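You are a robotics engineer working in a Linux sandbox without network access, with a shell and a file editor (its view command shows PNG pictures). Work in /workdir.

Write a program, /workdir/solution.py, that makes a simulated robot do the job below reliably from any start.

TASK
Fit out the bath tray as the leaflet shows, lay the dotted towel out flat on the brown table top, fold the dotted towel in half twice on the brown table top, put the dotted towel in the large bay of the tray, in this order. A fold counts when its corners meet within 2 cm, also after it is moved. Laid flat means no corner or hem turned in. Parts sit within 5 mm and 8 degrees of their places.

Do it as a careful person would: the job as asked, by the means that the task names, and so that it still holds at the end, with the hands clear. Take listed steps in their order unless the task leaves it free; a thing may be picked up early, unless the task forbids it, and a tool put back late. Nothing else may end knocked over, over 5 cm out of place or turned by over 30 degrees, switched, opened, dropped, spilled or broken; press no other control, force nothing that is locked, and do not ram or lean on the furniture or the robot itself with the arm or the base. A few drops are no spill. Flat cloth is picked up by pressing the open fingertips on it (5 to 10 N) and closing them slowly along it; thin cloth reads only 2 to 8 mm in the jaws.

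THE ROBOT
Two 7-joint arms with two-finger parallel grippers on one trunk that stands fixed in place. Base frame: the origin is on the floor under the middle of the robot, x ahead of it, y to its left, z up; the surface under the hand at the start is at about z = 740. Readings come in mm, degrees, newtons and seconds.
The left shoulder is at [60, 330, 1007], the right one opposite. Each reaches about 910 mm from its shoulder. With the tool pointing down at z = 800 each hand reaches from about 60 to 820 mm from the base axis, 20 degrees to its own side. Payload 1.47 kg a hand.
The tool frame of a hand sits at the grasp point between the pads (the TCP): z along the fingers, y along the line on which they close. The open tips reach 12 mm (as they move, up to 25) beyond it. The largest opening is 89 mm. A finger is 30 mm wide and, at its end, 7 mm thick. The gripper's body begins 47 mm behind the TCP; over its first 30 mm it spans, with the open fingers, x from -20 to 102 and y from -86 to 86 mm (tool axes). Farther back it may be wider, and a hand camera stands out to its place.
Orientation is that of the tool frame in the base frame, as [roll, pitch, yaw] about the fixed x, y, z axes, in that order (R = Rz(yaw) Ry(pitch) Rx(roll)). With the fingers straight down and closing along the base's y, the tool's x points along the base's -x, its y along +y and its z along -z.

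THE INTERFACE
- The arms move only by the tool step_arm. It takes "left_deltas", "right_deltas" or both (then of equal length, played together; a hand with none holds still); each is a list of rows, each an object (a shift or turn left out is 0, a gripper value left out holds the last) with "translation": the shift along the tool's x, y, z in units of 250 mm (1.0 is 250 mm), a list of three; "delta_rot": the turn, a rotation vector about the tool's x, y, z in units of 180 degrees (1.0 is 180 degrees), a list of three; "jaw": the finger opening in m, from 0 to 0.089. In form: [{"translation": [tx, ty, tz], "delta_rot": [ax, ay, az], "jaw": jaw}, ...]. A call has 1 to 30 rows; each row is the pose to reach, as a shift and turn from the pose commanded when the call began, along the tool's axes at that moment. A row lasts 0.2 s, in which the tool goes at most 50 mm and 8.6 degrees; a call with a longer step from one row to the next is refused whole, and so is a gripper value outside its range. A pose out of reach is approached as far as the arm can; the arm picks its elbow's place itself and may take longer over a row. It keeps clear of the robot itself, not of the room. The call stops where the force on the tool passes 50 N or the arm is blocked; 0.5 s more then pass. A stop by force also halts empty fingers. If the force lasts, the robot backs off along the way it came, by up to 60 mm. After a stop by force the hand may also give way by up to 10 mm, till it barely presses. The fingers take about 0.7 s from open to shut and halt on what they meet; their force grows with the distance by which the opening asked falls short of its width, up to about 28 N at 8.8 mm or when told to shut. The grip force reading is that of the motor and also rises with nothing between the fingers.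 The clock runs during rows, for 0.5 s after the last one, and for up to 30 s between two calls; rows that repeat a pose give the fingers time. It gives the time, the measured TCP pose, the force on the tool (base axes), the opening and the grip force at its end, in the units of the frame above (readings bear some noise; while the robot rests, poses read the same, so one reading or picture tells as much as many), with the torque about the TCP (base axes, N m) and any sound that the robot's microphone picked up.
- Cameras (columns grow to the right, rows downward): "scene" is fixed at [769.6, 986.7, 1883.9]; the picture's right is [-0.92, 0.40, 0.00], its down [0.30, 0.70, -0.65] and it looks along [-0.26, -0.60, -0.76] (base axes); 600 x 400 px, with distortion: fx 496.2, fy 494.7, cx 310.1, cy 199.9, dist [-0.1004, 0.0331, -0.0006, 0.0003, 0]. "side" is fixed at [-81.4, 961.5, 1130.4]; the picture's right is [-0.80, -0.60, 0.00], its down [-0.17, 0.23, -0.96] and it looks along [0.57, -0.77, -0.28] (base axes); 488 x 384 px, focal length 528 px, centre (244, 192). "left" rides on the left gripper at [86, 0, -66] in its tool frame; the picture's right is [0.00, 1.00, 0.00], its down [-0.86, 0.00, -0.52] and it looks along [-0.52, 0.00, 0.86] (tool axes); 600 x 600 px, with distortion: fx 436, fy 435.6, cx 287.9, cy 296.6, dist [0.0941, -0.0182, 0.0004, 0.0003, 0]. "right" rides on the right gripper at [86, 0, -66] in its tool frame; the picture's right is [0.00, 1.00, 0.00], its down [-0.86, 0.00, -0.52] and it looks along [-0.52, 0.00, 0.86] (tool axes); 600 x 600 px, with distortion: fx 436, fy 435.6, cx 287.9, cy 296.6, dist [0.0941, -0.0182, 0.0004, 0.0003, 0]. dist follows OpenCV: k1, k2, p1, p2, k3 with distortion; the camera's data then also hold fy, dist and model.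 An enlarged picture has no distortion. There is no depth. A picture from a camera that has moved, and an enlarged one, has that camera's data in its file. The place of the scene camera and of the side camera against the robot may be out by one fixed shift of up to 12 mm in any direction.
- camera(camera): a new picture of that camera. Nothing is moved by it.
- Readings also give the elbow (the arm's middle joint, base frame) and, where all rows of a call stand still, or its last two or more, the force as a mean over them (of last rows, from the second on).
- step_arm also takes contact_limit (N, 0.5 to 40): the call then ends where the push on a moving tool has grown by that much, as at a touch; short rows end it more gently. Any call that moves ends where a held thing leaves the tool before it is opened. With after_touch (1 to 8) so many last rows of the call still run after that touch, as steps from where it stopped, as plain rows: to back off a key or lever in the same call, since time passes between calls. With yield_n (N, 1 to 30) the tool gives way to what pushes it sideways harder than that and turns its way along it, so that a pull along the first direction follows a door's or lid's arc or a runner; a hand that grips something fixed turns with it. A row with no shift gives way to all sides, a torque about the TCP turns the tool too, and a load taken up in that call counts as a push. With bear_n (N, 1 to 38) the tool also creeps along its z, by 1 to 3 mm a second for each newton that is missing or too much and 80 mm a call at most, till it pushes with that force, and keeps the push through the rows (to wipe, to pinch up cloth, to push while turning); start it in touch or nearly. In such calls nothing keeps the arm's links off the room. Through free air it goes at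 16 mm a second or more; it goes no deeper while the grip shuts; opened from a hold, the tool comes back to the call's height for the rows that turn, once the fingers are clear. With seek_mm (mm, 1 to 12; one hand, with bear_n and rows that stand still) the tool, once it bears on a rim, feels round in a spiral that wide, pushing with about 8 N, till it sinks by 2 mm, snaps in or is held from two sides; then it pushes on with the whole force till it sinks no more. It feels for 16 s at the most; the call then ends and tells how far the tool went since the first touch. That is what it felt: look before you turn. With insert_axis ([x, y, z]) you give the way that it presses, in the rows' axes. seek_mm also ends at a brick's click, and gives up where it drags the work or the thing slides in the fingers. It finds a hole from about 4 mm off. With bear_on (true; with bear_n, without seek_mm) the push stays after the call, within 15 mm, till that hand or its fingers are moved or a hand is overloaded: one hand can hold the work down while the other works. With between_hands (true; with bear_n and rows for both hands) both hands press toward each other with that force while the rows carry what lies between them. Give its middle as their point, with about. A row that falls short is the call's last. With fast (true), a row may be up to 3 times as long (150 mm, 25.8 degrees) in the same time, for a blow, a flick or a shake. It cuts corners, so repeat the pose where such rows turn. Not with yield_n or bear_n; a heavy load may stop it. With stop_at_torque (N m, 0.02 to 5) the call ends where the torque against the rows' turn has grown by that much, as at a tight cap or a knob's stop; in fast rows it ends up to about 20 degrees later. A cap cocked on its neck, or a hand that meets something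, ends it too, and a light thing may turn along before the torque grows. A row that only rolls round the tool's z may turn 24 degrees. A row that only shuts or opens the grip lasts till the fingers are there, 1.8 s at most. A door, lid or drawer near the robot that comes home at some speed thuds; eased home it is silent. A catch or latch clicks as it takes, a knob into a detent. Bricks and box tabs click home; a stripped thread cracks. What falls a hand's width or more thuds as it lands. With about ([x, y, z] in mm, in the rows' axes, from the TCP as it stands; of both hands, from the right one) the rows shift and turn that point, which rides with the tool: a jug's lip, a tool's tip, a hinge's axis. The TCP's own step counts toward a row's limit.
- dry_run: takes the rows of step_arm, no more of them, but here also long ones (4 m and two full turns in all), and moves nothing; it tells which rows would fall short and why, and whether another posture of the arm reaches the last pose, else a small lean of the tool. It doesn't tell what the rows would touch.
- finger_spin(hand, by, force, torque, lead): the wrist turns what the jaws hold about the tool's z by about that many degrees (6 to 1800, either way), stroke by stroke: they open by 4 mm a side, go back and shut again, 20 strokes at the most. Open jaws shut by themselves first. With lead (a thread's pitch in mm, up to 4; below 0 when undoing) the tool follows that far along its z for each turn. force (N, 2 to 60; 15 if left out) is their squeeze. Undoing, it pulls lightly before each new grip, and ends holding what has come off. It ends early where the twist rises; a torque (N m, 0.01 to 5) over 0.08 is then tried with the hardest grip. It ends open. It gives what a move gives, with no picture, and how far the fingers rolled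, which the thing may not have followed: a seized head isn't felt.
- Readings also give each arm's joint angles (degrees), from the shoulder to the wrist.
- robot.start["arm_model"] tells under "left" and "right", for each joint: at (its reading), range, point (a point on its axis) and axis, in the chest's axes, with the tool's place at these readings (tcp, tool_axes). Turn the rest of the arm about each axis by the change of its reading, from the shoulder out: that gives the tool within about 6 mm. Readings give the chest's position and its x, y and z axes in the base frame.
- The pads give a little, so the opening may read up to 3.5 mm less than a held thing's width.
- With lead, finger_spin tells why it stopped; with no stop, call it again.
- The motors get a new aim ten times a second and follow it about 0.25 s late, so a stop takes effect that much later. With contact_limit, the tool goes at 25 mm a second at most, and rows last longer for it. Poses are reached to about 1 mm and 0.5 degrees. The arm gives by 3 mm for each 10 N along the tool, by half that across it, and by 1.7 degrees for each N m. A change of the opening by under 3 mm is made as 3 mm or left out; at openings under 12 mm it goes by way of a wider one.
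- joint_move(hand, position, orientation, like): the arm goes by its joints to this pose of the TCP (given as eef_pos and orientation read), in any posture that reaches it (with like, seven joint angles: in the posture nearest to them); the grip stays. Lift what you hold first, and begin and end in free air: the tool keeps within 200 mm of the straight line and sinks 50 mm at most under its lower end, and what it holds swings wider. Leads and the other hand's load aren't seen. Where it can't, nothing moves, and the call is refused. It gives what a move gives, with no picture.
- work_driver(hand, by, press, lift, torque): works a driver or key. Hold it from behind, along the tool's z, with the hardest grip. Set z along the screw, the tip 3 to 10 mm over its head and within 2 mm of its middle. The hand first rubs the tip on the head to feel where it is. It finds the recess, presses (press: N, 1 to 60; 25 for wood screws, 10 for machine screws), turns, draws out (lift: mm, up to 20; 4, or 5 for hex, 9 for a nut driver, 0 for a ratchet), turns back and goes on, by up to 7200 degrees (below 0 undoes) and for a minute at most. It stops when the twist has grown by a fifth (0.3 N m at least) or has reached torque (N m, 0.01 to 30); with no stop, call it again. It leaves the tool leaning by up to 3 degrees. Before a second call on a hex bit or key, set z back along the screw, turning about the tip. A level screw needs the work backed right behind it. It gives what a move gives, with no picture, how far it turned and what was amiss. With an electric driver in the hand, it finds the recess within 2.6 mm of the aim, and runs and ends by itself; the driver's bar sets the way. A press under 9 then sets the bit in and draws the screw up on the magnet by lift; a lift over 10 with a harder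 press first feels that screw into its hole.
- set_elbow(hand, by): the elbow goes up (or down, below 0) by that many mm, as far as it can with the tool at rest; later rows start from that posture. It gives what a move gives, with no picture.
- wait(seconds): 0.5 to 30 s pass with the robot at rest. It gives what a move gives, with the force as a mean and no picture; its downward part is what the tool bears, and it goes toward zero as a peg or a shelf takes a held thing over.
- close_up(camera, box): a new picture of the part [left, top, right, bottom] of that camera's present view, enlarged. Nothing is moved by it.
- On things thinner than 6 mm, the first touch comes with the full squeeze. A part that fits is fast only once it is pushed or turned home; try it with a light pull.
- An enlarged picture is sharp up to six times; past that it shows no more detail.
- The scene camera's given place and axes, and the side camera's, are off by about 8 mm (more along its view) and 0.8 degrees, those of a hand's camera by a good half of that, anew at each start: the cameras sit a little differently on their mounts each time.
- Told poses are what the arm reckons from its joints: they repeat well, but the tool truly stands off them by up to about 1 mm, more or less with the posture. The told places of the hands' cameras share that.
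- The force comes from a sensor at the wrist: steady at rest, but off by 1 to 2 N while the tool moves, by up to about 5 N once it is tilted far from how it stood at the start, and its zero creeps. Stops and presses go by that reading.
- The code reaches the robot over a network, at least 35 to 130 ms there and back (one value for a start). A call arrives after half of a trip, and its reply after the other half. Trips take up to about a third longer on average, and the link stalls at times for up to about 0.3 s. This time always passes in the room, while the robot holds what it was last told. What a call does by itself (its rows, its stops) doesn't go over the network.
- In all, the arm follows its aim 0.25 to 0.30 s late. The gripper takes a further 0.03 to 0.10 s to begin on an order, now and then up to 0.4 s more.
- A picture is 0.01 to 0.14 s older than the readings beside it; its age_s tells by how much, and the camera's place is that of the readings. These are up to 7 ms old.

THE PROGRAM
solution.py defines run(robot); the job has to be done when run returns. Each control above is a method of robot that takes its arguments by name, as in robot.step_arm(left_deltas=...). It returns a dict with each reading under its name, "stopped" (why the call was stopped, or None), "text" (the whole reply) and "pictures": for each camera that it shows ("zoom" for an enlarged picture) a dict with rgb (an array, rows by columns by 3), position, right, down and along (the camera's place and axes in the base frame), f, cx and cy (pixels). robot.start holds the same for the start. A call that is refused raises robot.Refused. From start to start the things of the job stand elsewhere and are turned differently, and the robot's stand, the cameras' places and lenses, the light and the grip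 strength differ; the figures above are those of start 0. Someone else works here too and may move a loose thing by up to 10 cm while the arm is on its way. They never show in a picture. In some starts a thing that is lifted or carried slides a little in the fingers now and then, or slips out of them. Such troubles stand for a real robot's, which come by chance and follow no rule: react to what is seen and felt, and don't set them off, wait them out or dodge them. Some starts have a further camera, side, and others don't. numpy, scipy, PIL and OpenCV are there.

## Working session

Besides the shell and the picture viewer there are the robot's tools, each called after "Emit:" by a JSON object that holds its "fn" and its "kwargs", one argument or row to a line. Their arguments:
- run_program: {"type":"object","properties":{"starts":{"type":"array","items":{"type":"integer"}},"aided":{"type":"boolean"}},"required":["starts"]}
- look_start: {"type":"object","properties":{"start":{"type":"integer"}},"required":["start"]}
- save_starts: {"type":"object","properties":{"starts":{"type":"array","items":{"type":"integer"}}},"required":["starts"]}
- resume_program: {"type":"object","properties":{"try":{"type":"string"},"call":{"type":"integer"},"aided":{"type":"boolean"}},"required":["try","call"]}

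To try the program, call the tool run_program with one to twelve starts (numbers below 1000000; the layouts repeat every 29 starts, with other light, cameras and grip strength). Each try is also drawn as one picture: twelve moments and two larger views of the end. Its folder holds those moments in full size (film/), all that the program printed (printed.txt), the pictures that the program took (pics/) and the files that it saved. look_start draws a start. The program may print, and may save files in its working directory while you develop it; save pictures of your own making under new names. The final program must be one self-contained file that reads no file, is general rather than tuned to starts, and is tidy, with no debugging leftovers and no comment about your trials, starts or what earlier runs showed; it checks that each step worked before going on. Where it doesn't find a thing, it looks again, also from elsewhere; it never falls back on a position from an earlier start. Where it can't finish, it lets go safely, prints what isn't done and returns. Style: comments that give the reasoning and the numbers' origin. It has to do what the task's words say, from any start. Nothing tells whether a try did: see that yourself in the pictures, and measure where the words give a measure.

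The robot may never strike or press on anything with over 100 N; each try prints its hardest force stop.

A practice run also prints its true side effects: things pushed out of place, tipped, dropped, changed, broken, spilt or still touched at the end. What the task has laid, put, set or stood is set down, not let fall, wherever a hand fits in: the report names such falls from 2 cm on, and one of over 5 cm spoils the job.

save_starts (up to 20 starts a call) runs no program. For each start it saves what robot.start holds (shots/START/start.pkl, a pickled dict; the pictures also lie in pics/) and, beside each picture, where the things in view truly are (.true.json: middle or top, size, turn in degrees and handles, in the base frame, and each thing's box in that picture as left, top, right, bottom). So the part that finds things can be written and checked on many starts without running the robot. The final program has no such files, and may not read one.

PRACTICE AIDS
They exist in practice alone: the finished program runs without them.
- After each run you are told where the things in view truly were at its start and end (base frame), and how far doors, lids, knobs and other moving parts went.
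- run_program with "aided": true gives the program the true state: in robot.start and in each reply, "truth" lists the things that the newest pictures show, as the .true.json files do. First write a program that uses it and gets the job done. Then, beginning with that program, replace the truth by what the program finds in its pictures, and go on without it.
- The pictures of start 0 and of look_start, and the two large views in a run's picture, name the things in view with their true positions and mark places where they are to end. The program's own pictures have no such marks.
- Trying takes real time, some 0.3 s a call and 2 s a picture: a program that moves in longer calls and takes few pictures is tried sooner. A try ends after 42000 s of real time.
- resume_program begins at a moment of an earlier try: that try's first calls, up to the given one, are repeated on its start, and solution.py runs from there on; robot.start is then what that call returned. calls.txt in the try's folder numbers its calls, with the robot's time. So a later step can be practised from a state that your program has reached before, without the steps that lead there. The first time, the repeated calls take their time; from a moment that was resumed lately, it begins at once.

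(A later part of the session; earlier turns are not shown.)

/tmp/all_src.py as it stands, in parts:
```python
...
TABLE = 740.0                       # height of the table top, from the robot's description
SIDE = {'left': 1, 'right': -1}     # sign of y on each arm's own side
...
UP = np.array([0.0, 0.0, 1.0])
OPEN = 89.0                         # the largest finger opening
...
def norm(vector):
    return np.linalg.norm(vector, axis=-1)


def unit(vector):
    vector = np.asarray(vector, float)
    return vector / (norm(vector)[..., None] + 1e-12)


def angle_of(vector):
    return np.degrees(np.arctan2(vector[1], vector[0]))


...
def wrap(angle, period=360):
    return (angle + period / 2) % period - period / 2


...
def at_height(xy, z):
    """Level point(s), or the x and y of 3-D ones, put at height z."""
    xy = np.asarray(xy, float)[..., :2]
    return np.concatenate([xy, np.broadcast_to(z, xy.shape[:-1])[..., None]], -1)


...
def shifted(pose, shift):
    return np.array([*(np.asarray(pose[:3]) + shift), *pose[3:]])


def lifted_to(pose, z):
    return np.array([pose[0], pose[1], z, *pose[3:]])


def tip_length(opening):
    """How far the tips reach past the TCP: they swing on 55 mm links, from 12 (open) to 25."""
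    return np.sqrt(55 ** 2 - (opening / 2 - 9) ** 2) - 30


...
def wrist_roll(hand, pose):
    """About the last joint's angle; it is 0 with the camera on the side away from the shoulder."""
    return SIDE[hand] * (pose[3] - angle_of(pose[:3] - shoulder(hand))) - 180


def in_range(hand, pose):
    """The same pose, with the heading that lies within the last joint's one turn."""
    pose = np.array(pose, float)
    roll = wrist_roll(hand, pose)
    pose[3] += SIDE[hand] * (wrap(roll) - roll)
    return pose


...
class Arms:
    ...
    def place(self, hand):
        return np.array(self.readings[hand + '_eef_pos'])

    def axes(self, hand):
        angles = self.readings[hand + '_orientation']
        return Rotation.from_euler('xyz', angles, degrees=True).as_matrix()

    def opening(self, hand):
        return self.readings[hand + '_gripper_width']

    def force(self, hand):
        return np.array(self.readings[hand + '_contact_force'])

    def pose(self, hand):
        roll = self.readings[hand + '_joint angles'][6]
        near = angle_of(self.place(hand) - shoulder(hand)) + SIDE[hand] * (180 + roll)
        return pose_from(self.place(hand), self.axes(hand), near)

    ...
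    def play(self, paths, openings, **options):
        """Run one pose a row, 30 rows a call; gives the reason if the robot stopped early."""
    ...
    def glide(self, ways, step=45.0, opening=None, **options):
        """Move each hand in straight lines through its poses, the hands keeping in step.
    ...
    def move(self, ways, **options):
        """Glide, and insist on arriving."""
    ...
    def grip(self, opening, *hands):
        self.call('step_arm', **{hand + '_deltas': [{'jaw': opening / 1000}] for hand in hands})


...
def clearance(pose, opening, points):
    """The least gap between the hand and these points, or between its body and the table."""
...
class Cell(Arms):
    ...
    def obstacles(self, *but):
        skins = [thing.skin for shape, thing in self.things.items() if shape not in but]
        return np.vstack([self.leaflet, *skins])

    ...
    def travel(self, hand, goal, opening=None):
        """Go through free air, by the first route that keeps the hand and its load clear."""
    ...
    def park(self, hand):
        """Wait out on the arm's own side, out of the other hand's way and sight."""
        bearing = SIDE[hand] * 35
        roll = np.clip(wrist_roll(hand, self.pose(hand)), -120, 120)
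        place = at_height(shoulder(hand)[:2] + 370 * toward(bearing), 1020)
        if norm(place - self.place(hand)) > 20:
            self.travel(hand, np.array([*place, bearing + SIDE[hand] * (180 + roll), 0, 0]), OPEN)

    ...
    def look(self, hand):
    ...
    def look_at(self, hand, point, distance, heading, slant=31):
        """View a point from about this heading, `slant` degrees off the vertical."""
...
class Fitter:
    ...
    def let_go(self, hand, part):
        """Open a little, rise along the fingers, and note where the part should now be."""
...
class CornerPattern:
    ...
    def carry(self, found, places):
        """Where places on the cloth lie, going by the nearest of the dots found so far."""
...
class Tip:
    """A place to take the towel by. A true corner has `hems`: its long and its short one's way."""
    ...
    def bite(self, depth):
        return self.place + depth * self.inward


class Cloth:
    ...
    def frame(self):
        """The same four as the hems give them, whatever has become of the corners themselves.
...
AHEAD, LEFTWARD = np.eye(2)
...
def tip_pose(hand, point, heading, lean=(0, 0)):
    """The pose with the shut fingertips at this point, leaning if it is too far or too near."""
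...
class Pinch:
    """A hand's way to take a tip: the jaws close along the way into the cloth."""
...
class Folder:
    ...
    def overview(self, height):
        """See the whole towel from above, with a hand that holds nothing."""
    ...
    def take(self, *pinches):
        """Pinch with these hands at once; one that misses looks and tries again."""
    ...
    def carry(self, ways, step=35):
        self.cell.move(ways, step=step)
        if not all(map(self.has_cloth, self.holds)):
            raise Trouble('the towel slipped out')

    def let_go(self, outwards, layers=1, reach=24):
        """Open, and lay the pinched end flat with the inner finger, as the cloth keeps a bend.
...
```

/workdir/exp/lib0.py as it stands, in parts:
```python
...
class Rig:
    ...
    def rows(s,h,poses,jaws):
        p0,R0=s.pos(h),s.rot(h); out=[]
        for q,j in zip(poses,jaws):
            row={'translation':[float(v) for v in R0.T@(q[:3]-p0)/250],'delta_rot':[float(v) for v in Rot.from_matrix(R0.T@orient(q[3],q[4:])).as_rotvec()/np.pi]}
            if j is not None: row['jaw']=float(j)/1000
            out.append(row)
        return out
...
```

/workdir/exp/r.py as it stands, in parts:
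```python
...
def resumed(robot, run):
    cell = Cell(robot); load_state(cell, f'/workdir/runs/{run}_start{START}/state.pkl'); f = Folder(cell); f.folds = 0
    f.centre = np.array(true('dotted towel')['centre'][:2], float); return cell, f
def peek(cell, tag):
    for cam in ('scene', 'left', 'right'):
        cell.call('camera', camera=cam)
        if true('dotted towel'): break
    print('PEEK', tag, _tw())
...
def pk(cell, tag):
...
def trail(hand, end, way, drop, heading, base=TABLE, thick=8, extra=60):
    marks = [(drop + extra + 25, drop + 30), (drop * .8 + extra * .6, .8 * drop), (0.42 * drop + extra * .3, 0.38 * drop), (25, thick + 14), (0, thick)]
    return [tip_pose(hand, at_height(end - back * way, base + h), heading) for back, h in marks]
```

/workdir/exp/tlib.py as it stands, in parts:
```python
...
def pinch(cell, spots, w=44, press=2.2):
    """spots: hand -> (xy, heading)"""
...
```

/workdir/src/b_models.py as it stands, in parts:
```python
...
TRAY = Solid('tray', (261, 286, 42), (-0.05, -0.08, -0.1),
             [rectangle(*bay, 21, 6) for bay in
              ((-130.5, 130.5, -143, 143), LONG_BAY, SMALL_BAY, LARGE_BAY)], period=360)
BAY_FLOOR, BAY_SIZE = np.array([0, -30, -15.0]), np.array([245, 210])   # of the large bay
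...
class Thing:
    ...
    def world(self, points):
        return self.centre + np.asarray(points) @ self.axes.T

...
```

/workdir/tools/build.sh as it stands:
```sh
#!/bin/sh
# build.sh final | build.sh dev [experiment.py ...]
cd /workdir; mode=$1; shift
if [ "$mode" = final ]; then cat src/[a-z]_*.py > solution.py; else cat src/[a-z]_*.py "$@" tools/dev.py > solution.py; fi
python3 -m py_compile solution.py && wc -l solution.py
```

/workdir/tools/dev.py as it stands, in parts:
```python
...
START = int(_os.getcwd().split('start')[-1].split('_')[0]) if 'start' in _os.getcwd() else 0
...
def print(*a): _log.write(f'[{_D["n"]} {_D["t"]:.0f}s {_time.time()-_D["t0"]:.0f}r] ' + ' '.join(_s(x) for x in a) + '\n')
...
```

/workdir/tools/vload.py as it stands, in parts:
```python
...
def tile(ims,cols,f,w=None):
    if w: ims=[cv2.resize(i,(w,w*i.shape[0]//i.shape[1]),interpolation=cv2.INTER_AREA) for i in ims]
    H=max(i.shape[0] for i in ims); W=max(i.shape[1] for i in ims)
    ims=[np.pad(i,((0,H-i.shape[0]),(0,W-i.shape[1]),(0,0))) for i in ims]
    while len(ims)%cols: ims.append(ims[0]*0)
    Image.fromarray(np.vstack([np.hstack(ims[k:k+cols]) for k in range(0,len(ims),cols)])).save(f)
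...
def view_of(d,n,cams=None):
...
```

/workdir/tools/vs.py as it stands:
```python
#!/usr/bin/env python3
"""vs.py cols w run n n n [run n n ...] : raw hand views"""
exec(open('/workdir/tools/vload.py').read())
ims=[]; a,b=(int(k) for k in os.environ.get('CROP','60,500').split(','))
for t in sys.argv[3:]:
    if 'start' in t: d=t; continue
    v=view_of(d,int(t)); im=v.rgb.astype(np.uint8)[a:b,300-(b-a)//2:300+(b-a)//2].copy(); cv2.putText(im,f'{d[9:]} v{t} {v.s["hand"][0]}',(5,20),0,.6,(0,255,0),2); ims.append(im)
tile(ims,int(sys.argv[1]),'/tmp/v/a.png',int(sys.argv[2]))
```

View /tmp/v/a.png

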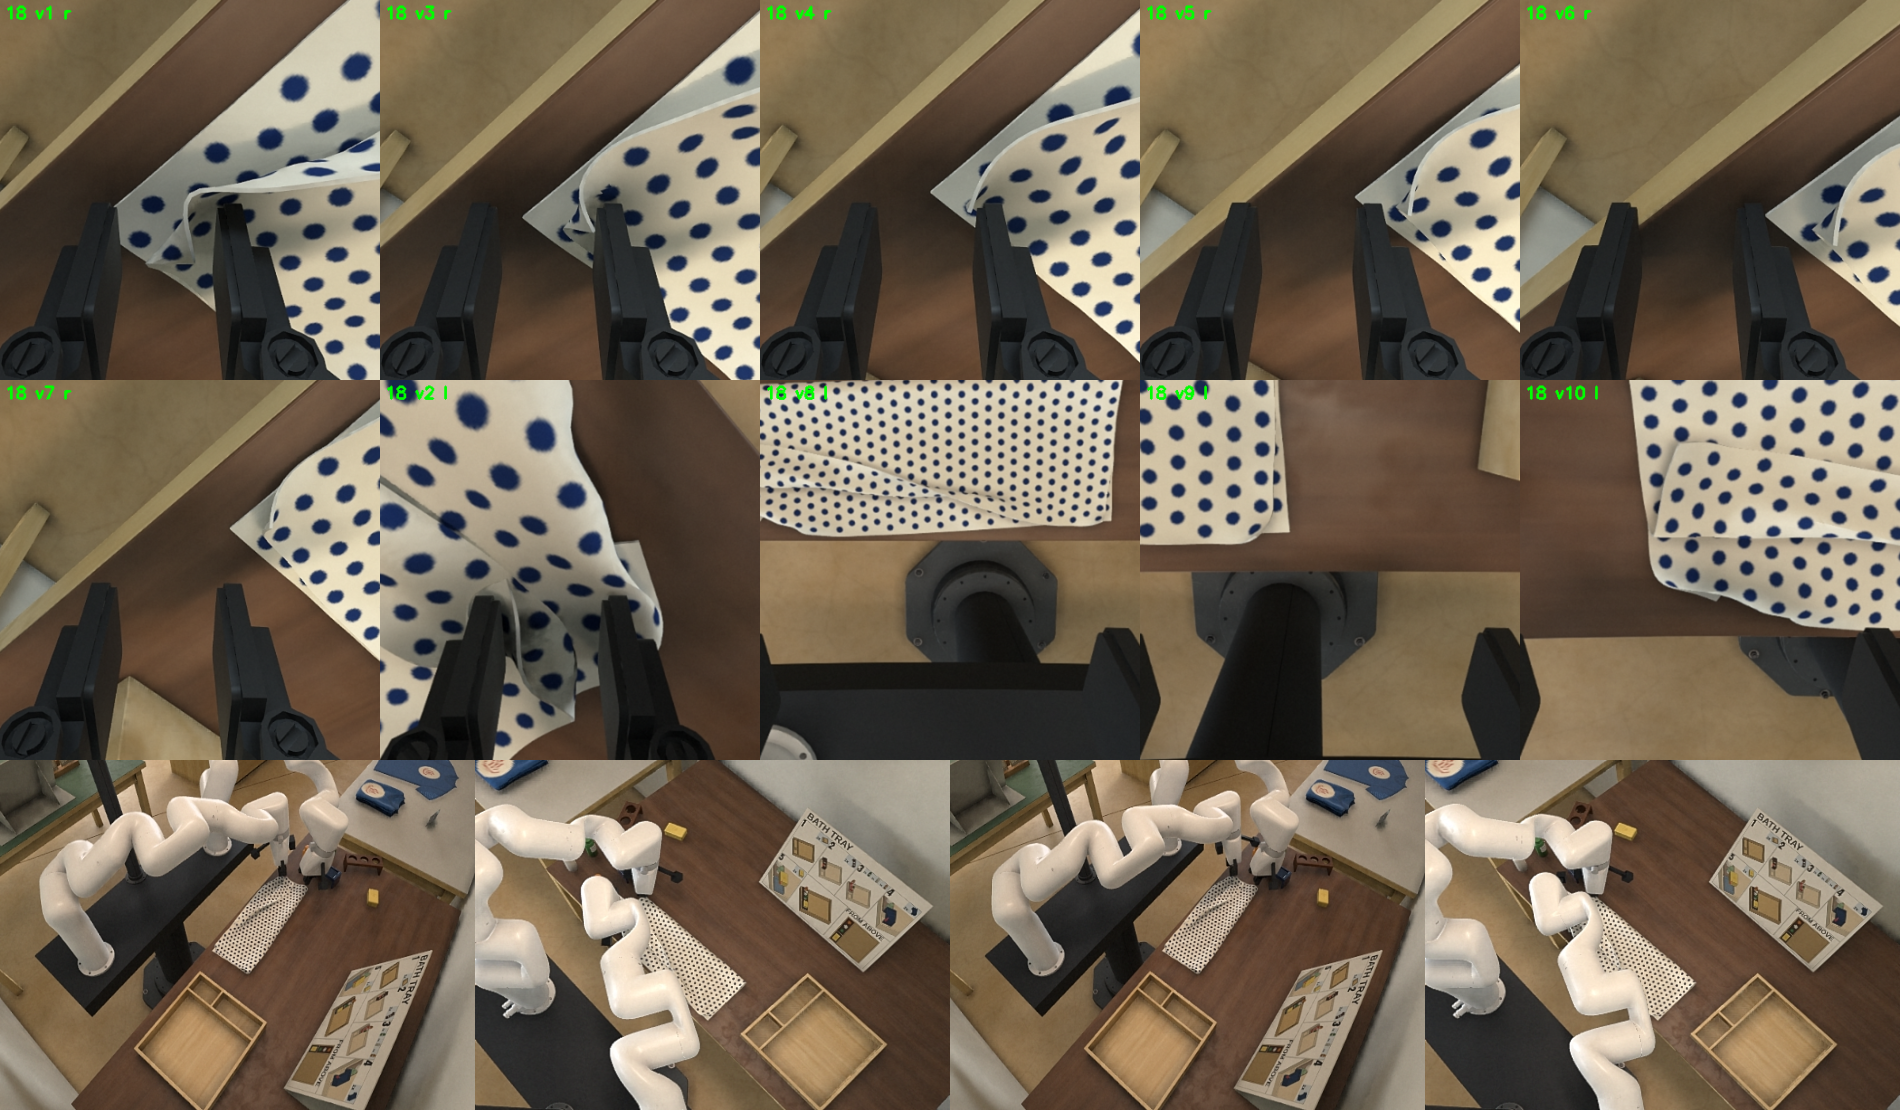

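```bash
cd /workdir && CROP=0,600 python3 tools/vs.py 3 560 018_start25 0 1 2 3 4; grep -v '  \. ' runs/018_start25/log.txt | tail -12 | cut -c1-250
```

```text
[23 270s 319r]   look left view2
[25 273s 329r]   look left view3
[26 276s 335r] > take right:[<pt 467,54 a91 s1.00 f1.0>,1] 31
[27 280s 342r] > close_on [right:[<pt 467,54 a91 s1.00 f1.0>,1] 31]
[32 296s 470r] PINCHED {right:3.1}
[37 300s 518r] PEEK hung2 [[529,227,756],[524,208,746],[534,194,746],[545,192,770]] open 0.08 top 970.0 
[42 303s 575r] PEEK laid2 [[544,130,742],[521,139,743],[530,135,741],[533,95,741]] open 0.25 top 787.0 
[47 313s 611r]   look left view4
[47 313s 612r] TOP fold2 view4 area 0.280 [[544,131,742],[521,139,743],[530,135,741],[533,95,741]] open 0.27 top 779.0  tips [<pt 380,138 a-50 s0.23 f1.0>,<pt 568,-74 a144 s0.21 f1.0>,<pt 395,-74 a38 s0.17 f1.0>,<pt 544,132 a-140 s0.12 f1.0>] box [[3
[47 313s 612r] PEEK frame [[401.8,-79.3],[377.7,127.1],[567.0,-75.2],[539.7,143.6]]
[51 313s 616r] PEEK quarter [[544,131,742],[521,139,743],[530,135,741],[533,95,741]] open 0.27 top 779.0 
[51 313s 616r] END
```

View /tmp/v/a.png

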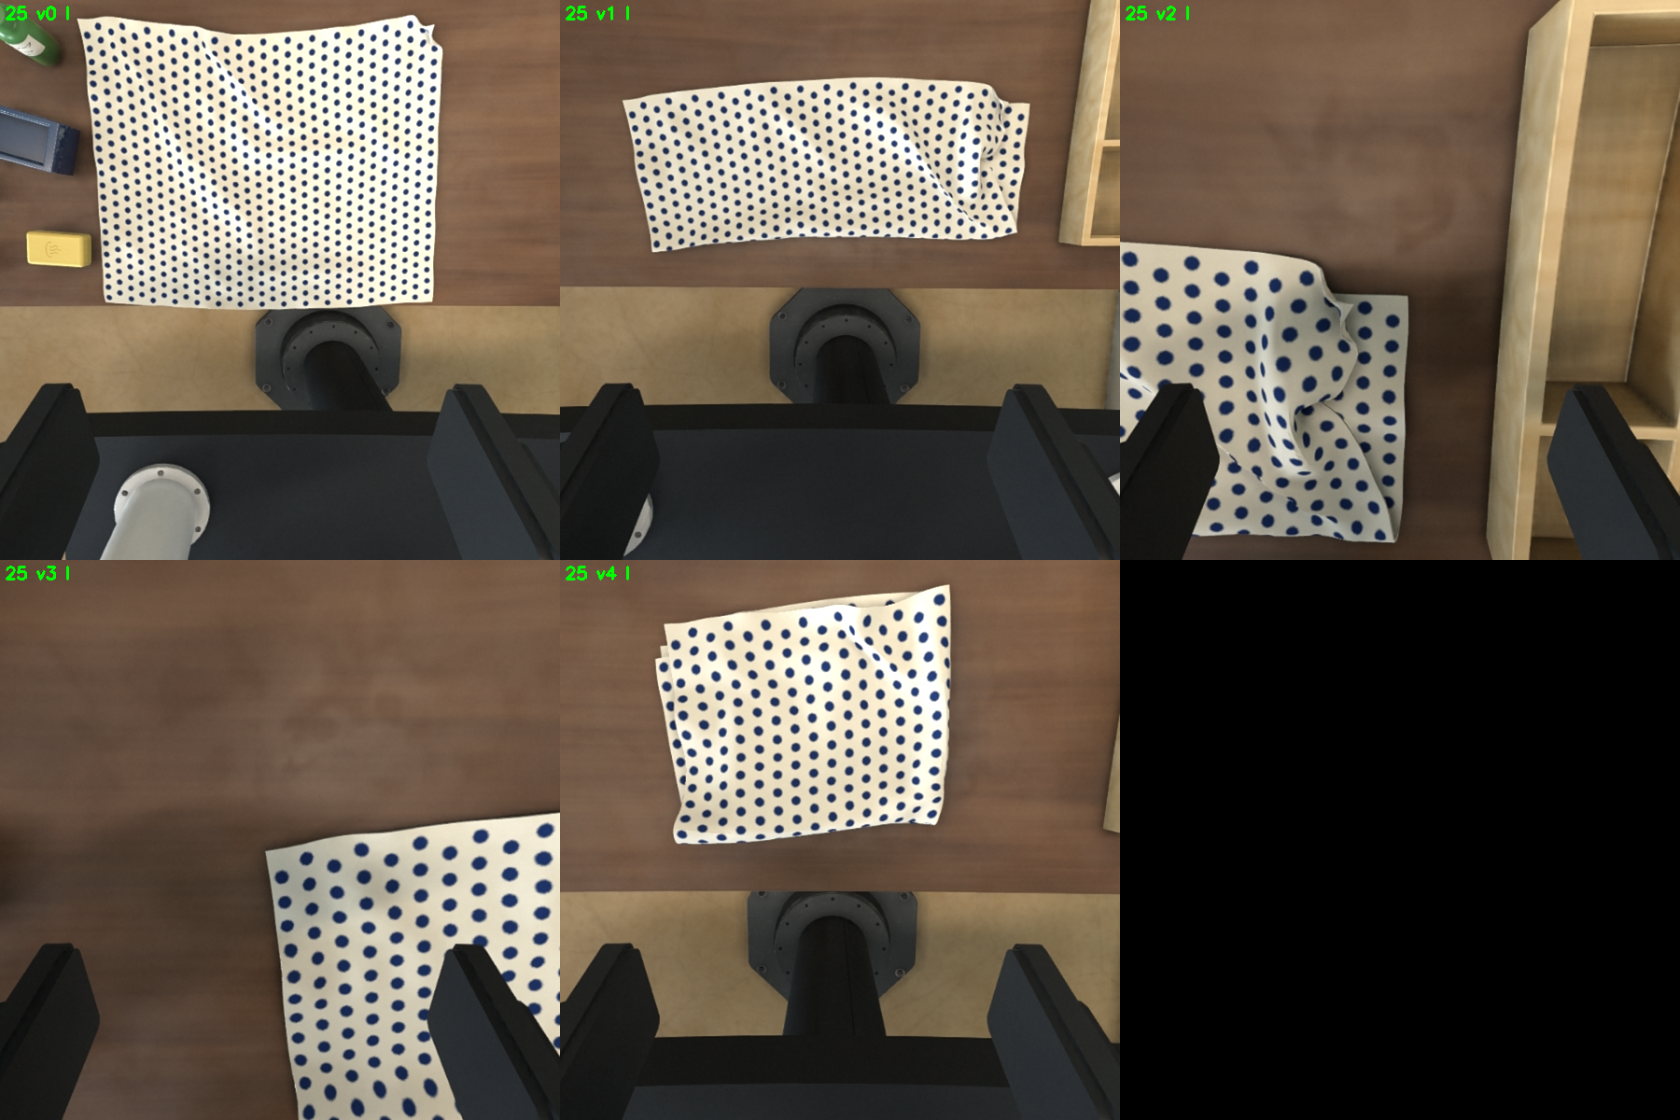

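```bash
cd /workdir
cat >> exp/r.py <<'E'
def touch(cell, hand, pose):
    cell.glide({hand: shifted(pose, -4 * UP)}, step=3.5, contact_limit=3)
    p = lifted_to(pose, cell.place(hand)[2] + 0.3 * max(cell.force(hand)[2], 0)); print('PEEK touch', p[2] - tip_length(cell.opening(hand)) - TABLE); return p
def near_heading(cell, hand, point, angle, period=180):
    hs = [in_range(hand, [*at_height(point, TABLE), angle + k, 0, 0]) for k in range(0, 360, period)]
    ok = [p for p in hs if abs(wrist_roll(hand, p)) < 155 and clearance(shifted(p, 25 * UP), 40, cell.obstacles()) > 5] or hs
    return min((p[3] for p in ok), key=lambda h: abs(h - cell.pose(hand)[3]))
def tug(cell, pts, by):
    line = unit(pts['left'] - pts['right']); P = {}
    for h in SIDE:
        P[h] = tip_pose(h, at_height(pts[h], TABLE), near_heading(cell, h, pts[h], angle_of(line), 90)); cell.travel(h, shifted(P[h], 60 * UP), 0)
    cell.move({h: shifted(P[h], 12 * UP) for h in SIDE})
    P = {h: shifted(touch(cell, h, P[h]), -2 * UP) for h in SIDE}
    cell.move({h: [shifted(P[h], [*line * SIDE[h] * d / 2, z]) for d, z in ((0, 0), (0, 0), (by, 0), (by, 0), (by, 0), (by - 6, 0), (by - 6, 0), (by - 6, 8), (by - 6, 16))] for h in SIDE}, step=9)
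    cell.move({h: shifted(cell.pose(h), 70 * UP) for h in SIDE})
def iron(cell, hand, tip, start=52, press=1.8):
    h = near_heading(cell, hand, tip.place, angle_of(tip.inward) + 90); P = tip_pose(hand, at_height(tip.bite(start), TABLE), h)
    cell.travel(hand, shifted(P, 60 * UP), 0); cell.move({hand: shifted(P, 12 * UP)}); P = shifted(touch(cell, hand, P), -press * UP)
    ops = np.r_[0, np.arange(12, 61, 12), 60]
    cell.play({hand: [shifted(P, [*-tip.inward * o / 2, tip_length(o) - tip_length(0)]) for o in ops]}, ops)
    cell.move({hand: shifted(cell.pose(hand), 110 * UP)}); cell.look(hand)
def pats(cell, spots, height):
    ways = {h: [tip_pose(h, at_height(p, height + z), cell.pose(h)[3]) for p in ps for z in (35, 8, 0, 0, 35)] for h, ps in spots.items()}
    cell.move(ways, opening=0)
E
cat > exp/r5.py <<'E'
def run(robot):
    global ZOOM
    cell, f = resumed(robot, '016' if START == 18 else '012')
    f.aim = lambda pinch, leeway: (cell.travel(pinch.hand, pinch.hover, OPEN), pinch)[1]
    F = f.overview(520).frame(); print('PEEK frame', F)
    tug(cell, {'left': F[1].bite(70), 'right': F[2].bite(70)}, 520 - norm(F[1].place - F[2].place) + 14)
    F = f.overview(520).frame(); print('PEEK frame', F)
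    iron(cell, 'left', F[3]); iron(cell, 'right', F[2])
    F = f.overview(520).frame(); print('PEEK frame', F); P = np.array([t.place for t in F]); pk(cell, 'flat')
    R, L = P[0::2].mean(0), P[1::2].mean(0)
    ly = unit(L - R); ax = ly[::-1] * [1, -1]; span = norm(L - R) - 50
    f.take(Pinch('right', Tip(R + 25 * ly, ax), -1, 31, ridge=True), Pinch('left', Tip(L - 25 * ly, ax), 1, 31, ridge=True))
    yc = max(0, cell.things[TRAY].centre[1] + 143 + 260); ways = {}
    for h in SIDE:
        ways[h] = [lifted_to(cell.pose(h), TABLE + 200)] + trail(h, np.array([cell.table_edge + 70, yc + SIDE[h] * (span + 3) / 2]), -AHEAD, 130, 90 * SIDE[h])
    f.carry({h: w[:2] for h, w in ways.items()}, 25); peek(cell, 'hung1'); f.carry({h: w[2:] for h, w in ways.items()}, 30)
    f.let_go({h: -AHEAD for h in SIDE}, 3); f.centre = np.array([cell.table_edge + 120, yc]); f.folds = 1; peek(cell, 'let go')
    pats(cell, {h: [[cell.table_edge + 55, yc + SIDE[h] * 108 + d] for d in (-81, -27, 27, 81)] for h in SIDE}, TABLE + 3)
    cell.move({h: lifted_to(cell.pose(h), 900) for h in SIDE})
    P = np.array([t.place for t in f.overview(480).frame()]); print('PEEK frame', P); cell.park('left'); pk(cell, 'half')
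    ZOOM = 150
    f.take(Pinch('right', Tip(P.mean(0), P[1::2].mean(0) - P.mean(0)), 1, 31, ridge=True)); cell.look('right'); pk(cell, 'ridge')
    p = cell.pose('right'); cell.move({'right': lifted_to(p, TABLE + 25 + 14)}); cell.grip(30, 'right'); cell.move({'right': lifted_to(p, TABLE + 25 + 7)}); cell.look('right'); cell.grip(0, 'right'); cell.look('right')
    w = [lifted_to(cell.pose('right'), TABLE + 240)] + trail('right', P.mean(0) + [0, -110], -LEFTWARD, 185, -180, thick=12)
    f.carry({'right': w[:2]}, 25); pk(cell, 'hung2'); cell.look('right'); f.carry({'right': w[2:]}, 30); peek(cell, 'laid2')
    f.let_go({'right': -LEFTWARD}, 5); f.centre = P.mean(0) + [0, -40]; f.folds = 2; peek(cell, 'let go')
    pats(cell, {'right': [P.mean(0) + [d, -125] for d in (-60, 60)]}, TABLE + 8); cell.move({'right': lifted_to(cell.pose('right'), 900)})
    P = np.array([t.place for t in f.overview(340).frame()]); print('PEEK frame', P); cell.park('left'); pk(cell, 'quarter')
    R, L = P[0::2].mean(0), P[1::2].mean(0)
    f.take(Pinch('right', Tip(R, L - R), 1, 40, 4)); cell.look('right')
    tray = cell.things[TRAY]; floor = tray.world(BAY_FLOOR); h = cell.pose('right')[3]
    way = [tip_pose('right', at_height(R + [0, d], TABLE + z), h) for d, z in ((70, 110), (130, 215), (130, 320))]
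    way += [tip_pose('right', floor + tray.axes @ [x, 0, z], wrap(tray.yaw) - 270) for x, z in ((150, 310), (160, 200), (90, 160), (0, 85), (-55, 35), (-75, 14))]
    f.carry({'right': way[:5]}, 30); pk(cell, 'hung3'); f.carry({'right': way[5:]}, 25); peek(cell, 'laid3')
    f.let_go({'right': -tray.axes[:2, 0]}, 8)
    cell.look_at('right', floor, 330, 180, 10); pk(cell, 'stowed')
E
tools/build.sh dev exp/r.py exp/r5.py; grep -n "BAY_" src/b_models.py
```

```text
2044 solution.py
111:BAY_FLOOR, BAY_SIZE = np.array([0, -30, -15.0]), np.array([245, 210])   # of the large bay
112:TRAY.skin = TRAY.skin[(abs(TRAY.skin - BAY_FLOOR)[:, :2] > BAY_SIZE / 2 - 4).any(1)]
```

Emit:
{"fn": "resume_program", "kwargs": {
  "try": "012_start25",
  "call": 116,
  "aided": true
}}

```text
start 25: the program ran to its end; ended at 409 s after 115 calls; force stops 0; side effects: none; picture: runs/019_start25/film.png
truly, at the start (base frame, mm): bottle stand middle [565.0, 186.0, 765.0], turned -165.0 degrees; small shampoo bottle middle [419.0, 207.0, 785.0], turned -142.0 degrees; small conditioner bottle middle [685.0, 293.0, 785.0], turned -62.0 degrees; small body wash bottle middle [632.0, 432.0, 785.0], turned -107.0 degrees; blue soap dish middle [506.0, 409.0, 765.0], turned 161.0 degrees; yuzu soap middle [414.0, 436.0, 753.0], turned 176.0 degrees; dotted towel middle [595.0, 8.0, 761.0], its own corners [[604.0, 8.0, 741.0], [708.0, -49.0, 759.0], [502.0, -15.0, 742.0], [432.0, 18.0, 741.0]], 23% lying open; brown table top top [690.0, -50.0, 740.0], turned -90.0 degrees; large bay of the tray top [525.0, -380.0, 746.0], turned -90.0 degrees; cypress bath tray middle [525.0, -350.0, 761.0], turned -90.0 degrees
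truly, at the end (base frame, mm): bottle stand middle [718.0, 548.0, 765.0], turned -131.0 degrees; small shampoo bottle middle [405.0, 542.0, 785.0], turned -92.0 degrees; small conditioner bottle middle [485.0, 543.0, 785.0], turned -32.0 degrees; small body wash bottle middle [632.0, 432.0, 785.0], turned -107.0 degrees; blue soap dish middle [536.0, 453.0, 765.0], turned 165.0 degrees; yuzu soap middle [414.0, 436.0, 753.0], turned 176.0 degrees; dotted towel middle [533.0, -390.0, 752.0], its own corners [[602.0, -484.0, 765.0], [642.0, -459.0, 751.0], [641.0, -460.0, 748.0], [627.0, -463.0, 749.0]], 26% lying open; brown table top top [690.0, -50.0, 740.0], turned -90.0 degrees; large bay of the tray top [525.0, -380.0, 746.0], turned -90.0 degrees; cypress bath tray middle [525.0, -350.0, 761.0], turned -90.0 degrees
  return _methods._mean(a, axis=axis, dtype=dtype,
  ret = um.true_divide(
```

```bash
cd /workdir && cat > tools/zs.py <<'E'
#!/usr/bin/env python3
"""zs.py RUN w : zoom pictures of a run in time order -> /tmp/v/b.png"""
import cv2,numpy as np,glob,os,sys
d,w='/workdir/runs/'+sys.argv[1],int(sys.argv[2]); tags=sys.argv[3:] or [l.split('PEEK ')[1].split()[0] for l in open(d+'/log.txt') if 'PEEK ' in l]
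tags=[t for t in dict.fromkeys(tags) if glob.glob(f'{d}/z_{t}_*.png')]; rows=[]
for cam in ('scene','side'):
    r=[]
    for t in tags:
        im=cv2.imread(f'{d}/z_{t}_{cam}.png'); im=np.zeros((w,w,3),np.uint8) if im is None else cv2.resize(im,(w,w),interpolation=cv2.INTER_AREA); cv2.putText(im,t,(5,20),0,.6,(0,255,0),2); r.append(im)
    rows.append(np.hstack(r))
cv2.imwrite('/tmp/v/b.png',np.vstack(rows))
E
grep -E 'PEEK|TOP|PINCHED|Trace|Error|Trouble' runs/019_start25/log.txt | sed 's/tips.*//' | cut -c1-200; python3 tools/zs.py 019_start25 320 half ridge hung2 quarter hung3 stowed; ls runs/019_start25/views | wc -l; CROP=0,600 python3 tools/vs.py 5 390 019_start25 1 2 3 4 5 6 7 8 9 10 11 12
```

```text
[2 218s 6r] TOP spread view0 area 0.998 [[660,392,750],[346,393,741],[346,-20,741],[655,10,754]] open 0.96 top 758.0  
[2 218s 6r] PEEK frame [<C- 346,-16 a45 s1.00 f1.0>,<C+ 344,396 a-45 s1.00 f1.0>,<C+ 664,-2 a135 s1.00 f1.0>,<C- 667,392 a-135 s1.00 f1.0>]
[6 229s 39r] PEEK touch 1.8
[7 231s 53r] PEEK touch 2.2
[12 241s 93r] TOP spread view1 area 1.025 [[660,398,750],[342,395,741],[348,-17,741],[659,2,754]] open 0.98 top 754.0  
[12 241s 93r] PEEK frame [<C- 348,-13 a45 s1.00 f1.0>,<C+ 339,399 a-45 s1.00 f1.0>,<C+ 673,-10 a135 s1.00 f1.0>,<C- 666,399 a-135 s1.00 f1.0>]
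[15 248s 113r] PEEK touch 2.2
[21 260s 176r] PEEK touch 2.6
[29 272s 219r] TOP spread view5 area 1.012 [[703,380,743],[382,364,741],[399,-47,741],[709,-21,753]] open 0.99 top 753.0  
[29 272s 219r] PEEK frame [<C- 398,-43 a47 s1.00 f1.0>,<C+ 380,368 a-43 s1.00 f1.0>,<C+ 700,-35 a137 s1.00 f1.0>,<C- 702,382 a-133 s1.00 f1.0>]
[33 272s 224r] PEEK flat [[703,380,743],[382,364,741],[399,-47,741],[709,-21,753]] open 0.99 top 753.0 
[41 299s 405r] PINCHED {right:3.1,left:2.8}
[43 303s 450r] PEEK hung1 [[658,244,759],[632,243,756],[622,-164,771],[665,-130,781]] open 0.14 top 917.0 
[46 310s 509r] PEEK let go [[556,254,745],[554,246,741],[537,-164,741],[515,-145,748]] open 0.49 top 772.0 
[51 326s 561r] TOP fold1 view6 area 0.504 [[557,251,745],[554,244,741],[528,-167,741],[510,-146,749]] open 0.49 top 770.0  
[51 326s 561r] PEEK frame [[382.8,-147.2],[394.5,253.5],[521.9,-165.3],[556.9,254.5]]
[56 331s 572r] PEEK half [[557,251,745],[554,244,741],[528,-167,741],[510,-146,749]] open 0.49 top 770.0 
[62 347s 634r] PINCHED {right:3.1}
[67 347s 643r] PEEK ridge [[554,225,745],[551,226,741],[528,-146,741],[512,-123,749]] open 0.43 top 787.0 
[78 356s 743r] PEEK hung2 [[547,228,784],[541,215,768],[538,190,767],[530,185,788]] open 0.07 top 988.0 
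[81 359s 791r] PEEK laid2 [[548,104,745],[534,119,743],[534,119,741],[527,73,741]] open 0.22 top 788.0 
[83 362s 812r] PEEK let go [[548,105,745],[534,120,743],[534,119,741],[527,73,741]] open 0.25 top 773.0 
[88 374s 848r] TOP fold2 view11 area 0.276 [[548,105,745],[534,120,743],[534,119,741],[527,73,741]] open 0.25 top 773.0  
[88 374s 848r] PEEK frame [[391.8,-101.4],[387.7,110.6],[552.6,-101.6],[546.5,123.4]]
[93 378s 858r] PEEK quarter [[548,105,745],[534,120,743],[534,119,741],[527,73,741]] open 0.25 top 773.0 
[99 390s 912r] PINCHED {right:3.7}
[106 398s 985r] PEEK hung3 [[729,-460,796],[686,-455,751],[664,-450,750],[650,-428,784]] open 0.07 top 968.0 
[108 402s 1031r] PEEK laid3 [[602,-484,765],[642,-459,751],[641,-460,748],[627,-463,749]] open 0.24 top 782.0 
[115 409s 1067r] PEEK stowed [[602,-484,765],[642,-459,751],[641,-460,748],[627,-463,749]] open 0.26 top 775.0 
14
```

View /tmp/v/a.png

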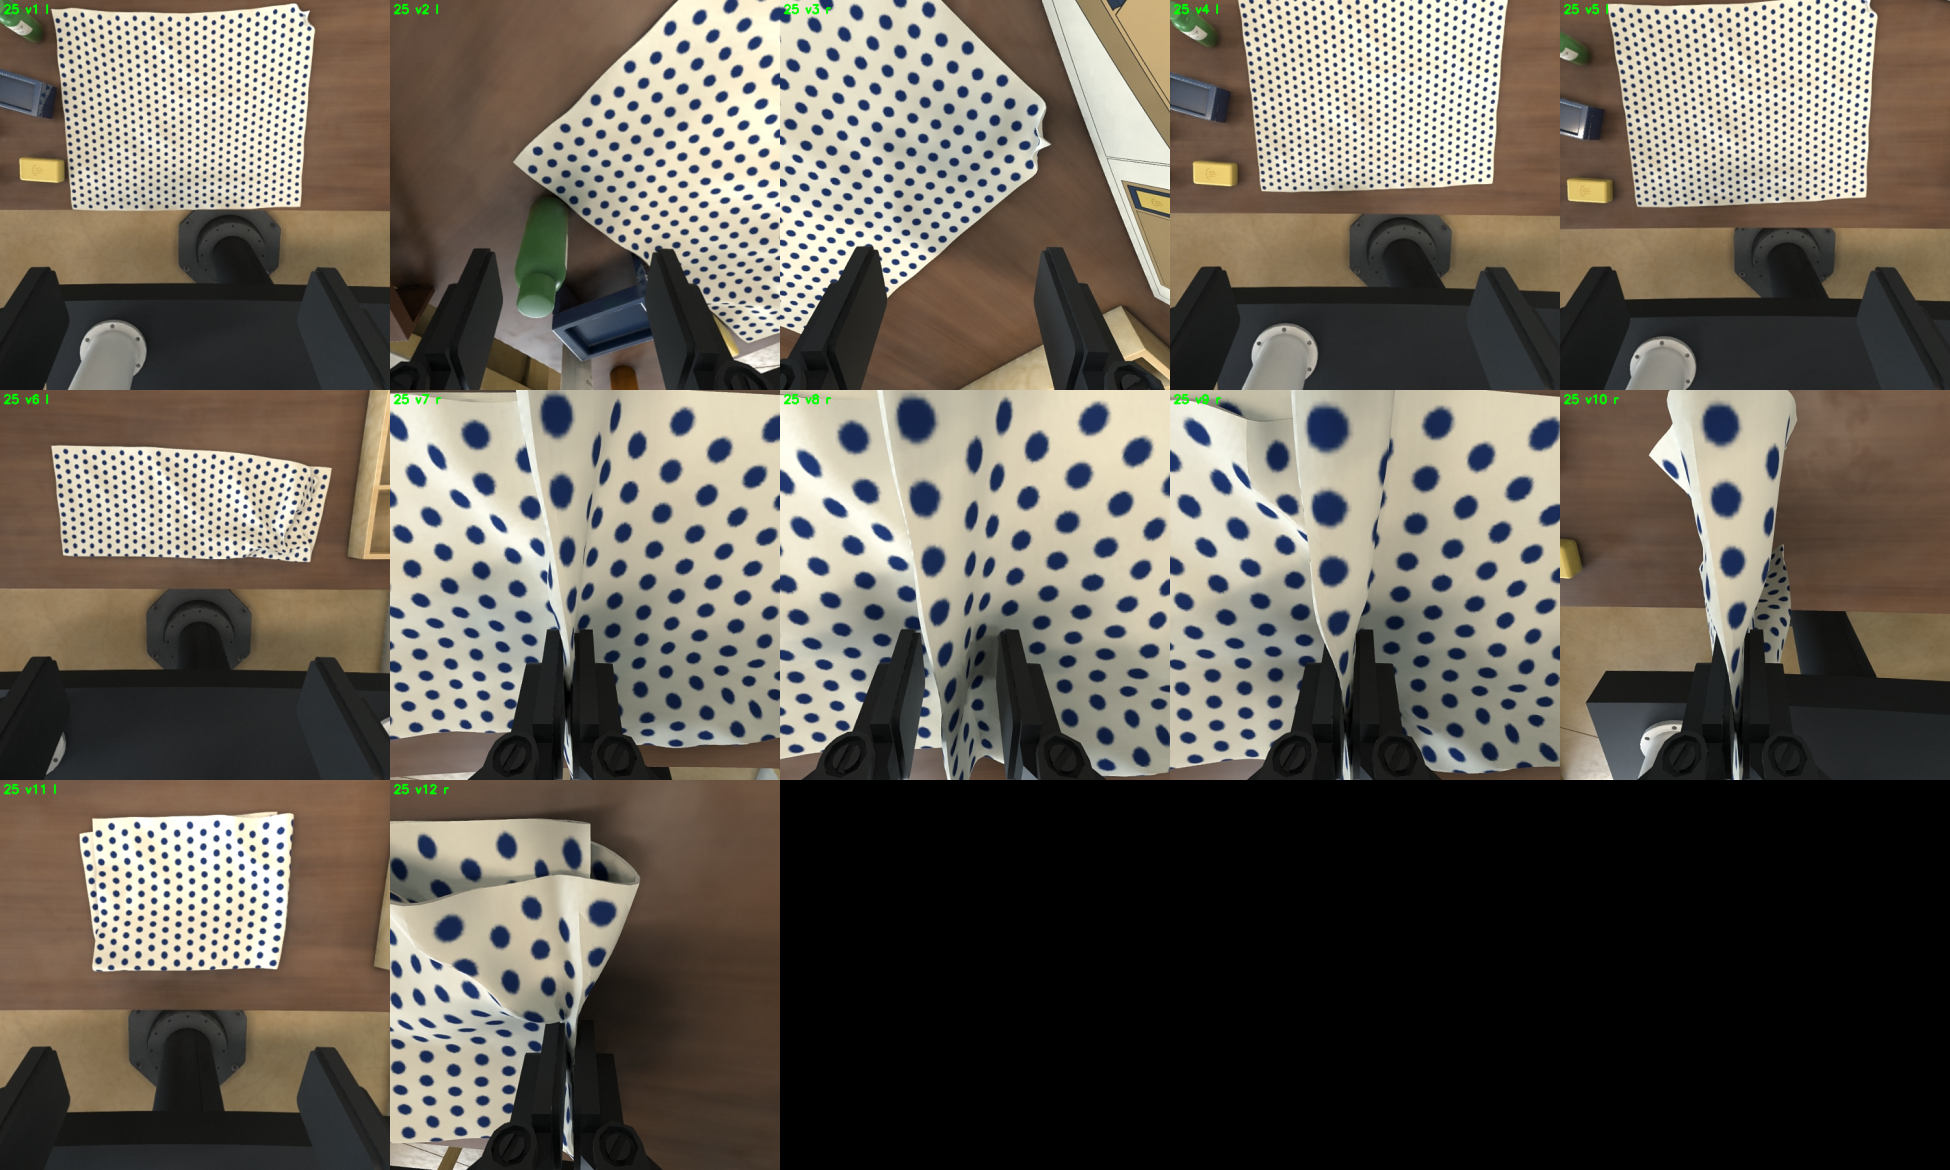

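View /tmp/v/b.png

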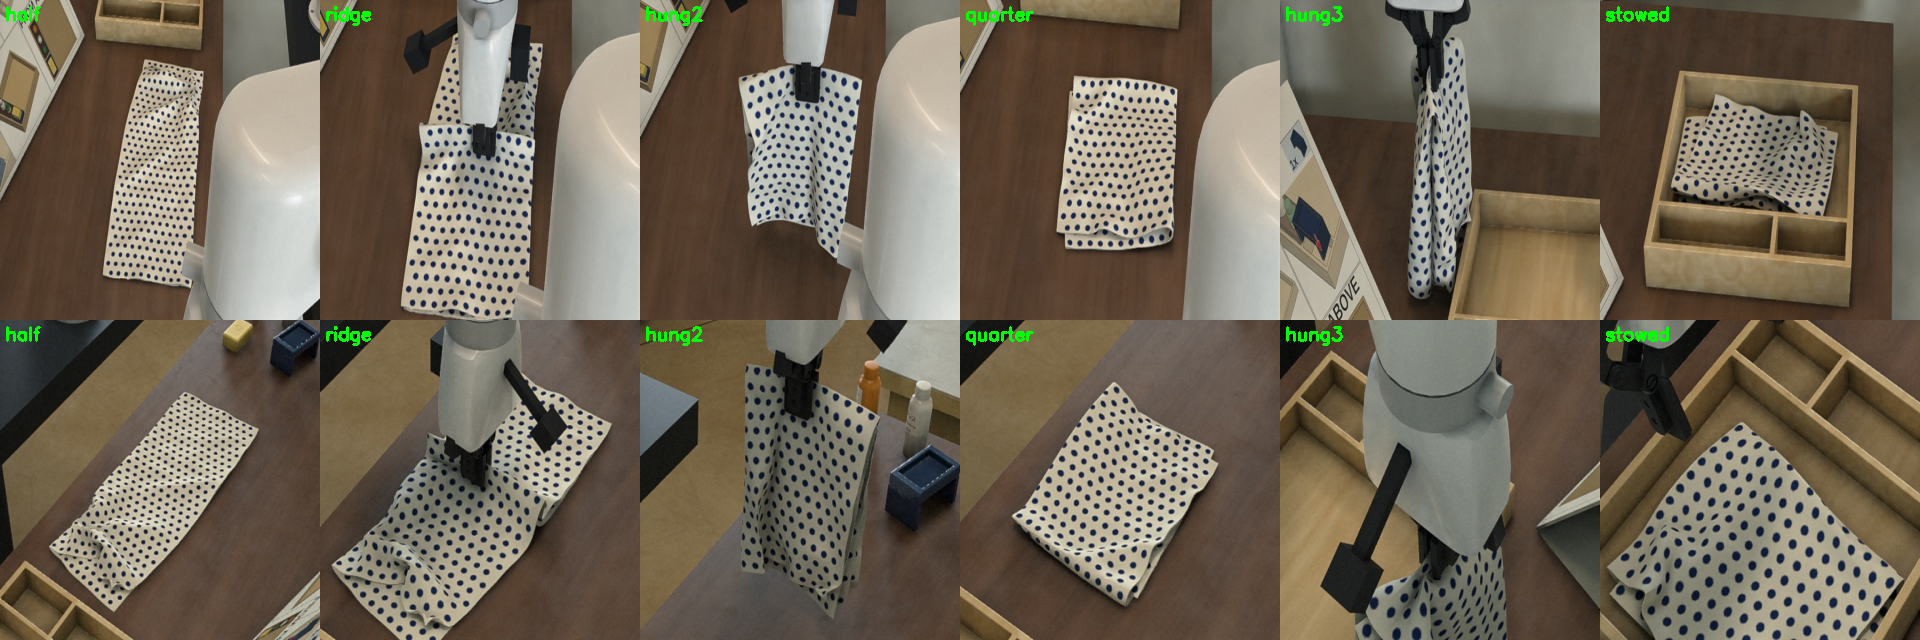

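```bash
cd /workdir && sed -n '/^\[36 /,/^\[46 /p;/^\[59 /,/^\[73 /p;/^\[96 /,/^\[100 /p' runs/019_start25/log.txt | grep step_ | sed 's/ q\[[^]]*\]//g' | cut -c1-200; python3 - <<'E'
exec(open('/workdir/tools/vload.py').read())
a=view_of('019_start25',3).rgb.astype(np.uint8)[120:320,280:480]; b=view_of('019_start25',6).rgb.astype(np.uint8)[80:280,330:530]; c=view_of('019_start25',13).rgb.astype(np.uint8)[60:520,70:530]
tile([cv2.resize(x,(600,600),interpolation=cv2.INTER_CUBIC) for x in (a,b,c)],3,'/tmp/v/a.png',560)
E
```

```text
[36 282s 241r]   . step_ l1 [542.0,348.7,903.5,91.1,0.1,-0.2] F[0.4,0.2,-0.2] w61.7 g0 r1 [548.0,-14.1,905.2,-88.9,-0.0,0.2] F[0.2,-0.2,0.1] w62.0 g0
[37 283s 244r]   . step_ l3 [541.6,349.8,784.1,91.1,0.1,-0.2] F[0.3,0.4,0.2] w61.7 g0 r3 [548.6,-14.1,784.1,-88.9,-0.1,0.1] F[0.1,-0.4,0.1] w62.0 g0
[38 285s 253r]   . step_ r7 [549.7,-14.2,762.7,-88.9,0.0,-0.3] F[0.0,-0.3,0.9] w62.0 g0
[39 287s 271r]   . step_ l7 [541.5,350.0,762.6,91.1,0.1,-0.2] F[0.1,0.0,1.0] w61.7 g0
[40 298s 393r]   . step_ l15 [542.6,349.4,766.1,91.2,-0.0,0.2] F[0.0,0.8,6.4] w2.8 g9 r15 [550.0,-12.9,767.0,-88.9,0.3,0.0] F[0.5,-0.5,4.7] w3.1 g5
[41 299s 405r]   . step_ l2 [540.0,349.7,785.3,91.2,-0.2,0.1] F[0.5,0.4,0.1] w2.8 g9 r2 [546.9,-14.7,785.3,-88.9,0.0,-0.2] F[0.3,0.0,-0.4] w3.1 g6
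[42 303s 448r]   . step_ l13 [629.7,237.6,926.2,90.0,0.2,0.0] F[0.4,0.3,-0.3] w2.8 g9 r13 [630.4,-130.6,923.2,-89.8,-0.2,-0.1] F[0.1,-0.1,-0.4] w3.1 g5
[44 306s 488r]   . step_ l10 [414.9,236.8,772.5,90.0,-0.2,-0.1] F[0.5,0.2,0.9] w2.8 g9 r10 [416.0,-129.2,772.8,-90.3,-0.3,0.4] F[0.1,0.0,0.3] w3.1 g6
[45 310s 508r]   . step_ l11 [404.2,236.0,874.1,90.0,0.3,0.0] F[0.5,0.3,0.2] w30.1 g0 r11 [404.8,-128.9,874.8,-90.3,0.3,-0.0] F[0.0,-0.4,-0.2] w30.4 g0
[59 338s 584r]   . step_ r3 [464.9,48.4,785.2,-183.3,-0.0,-0.0] F[0.3,-0.1,-0.1] w62.0 g0
[60 341s 592r]   . step_ r8 [464.2,49.6,763.2,-183.3,-0.0,-0.0] F[0.2,-0.5,0.8] w62.0 g0
[61 346s 624r]   . step_ r15 [464.5,48.2,767.1,-183.2,0.3,-0.2] F[0.1,-1.2,5.3] w3.1 g22
[62 347s 634r]   . step_ r2 [462.7,48.6,785.8,-183.1,-0.2,0.0] F[0.1,-0.2,-0.3] w3.1 g22
[68 348s 653r]   . step_ r1 [463.5,48.6,778.9,-183.2,-0.2,0.1] F[0.1,-0.2,0.0] w3.1 g22
[69 350s 663r]   . step_ r1 [463.4,48.6,778.9,-183.2,-0.2,0.1] F[0.2,-0.2,0.1] w30.1 g0
[70 350s 666r]   . step_ r1 [462.7,48.9,772.4,-183.2,-0.2,0.1] F[0.3,-0.2,0.0] w30.1 g0
[72 352s 681r]   . step_ r1 [462.7,48.9,772.7,-183.2,-0.2,0.1] F[0.2,-0.3,0.6] w3.1 g22
[96 384s 869r]   . step_ r3 [472.2,-88.3,785.1,-179.0,0.1,5.9] F[0.3,0.1,0.2] w49.9 g0
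[97 386s 875r]   . step_ r8 [471.8,-89.7,766.4,-178.5,-0.1,6.3] F[0.2,-0.2,0.2] w49.9 g0
[98 390s 902r]   . step_ r13 [471.6,-63.7,767.3,-178.7,-0.1,6.4] F[1.1,-1.7,4.8] w4.0 g22
[99 390s 912r]   . step_ r2 [470.2,-64.7,787.5,-178.7,-0.2,6.3] F[0.1,0.1,-0.3] w3.7 g22
```

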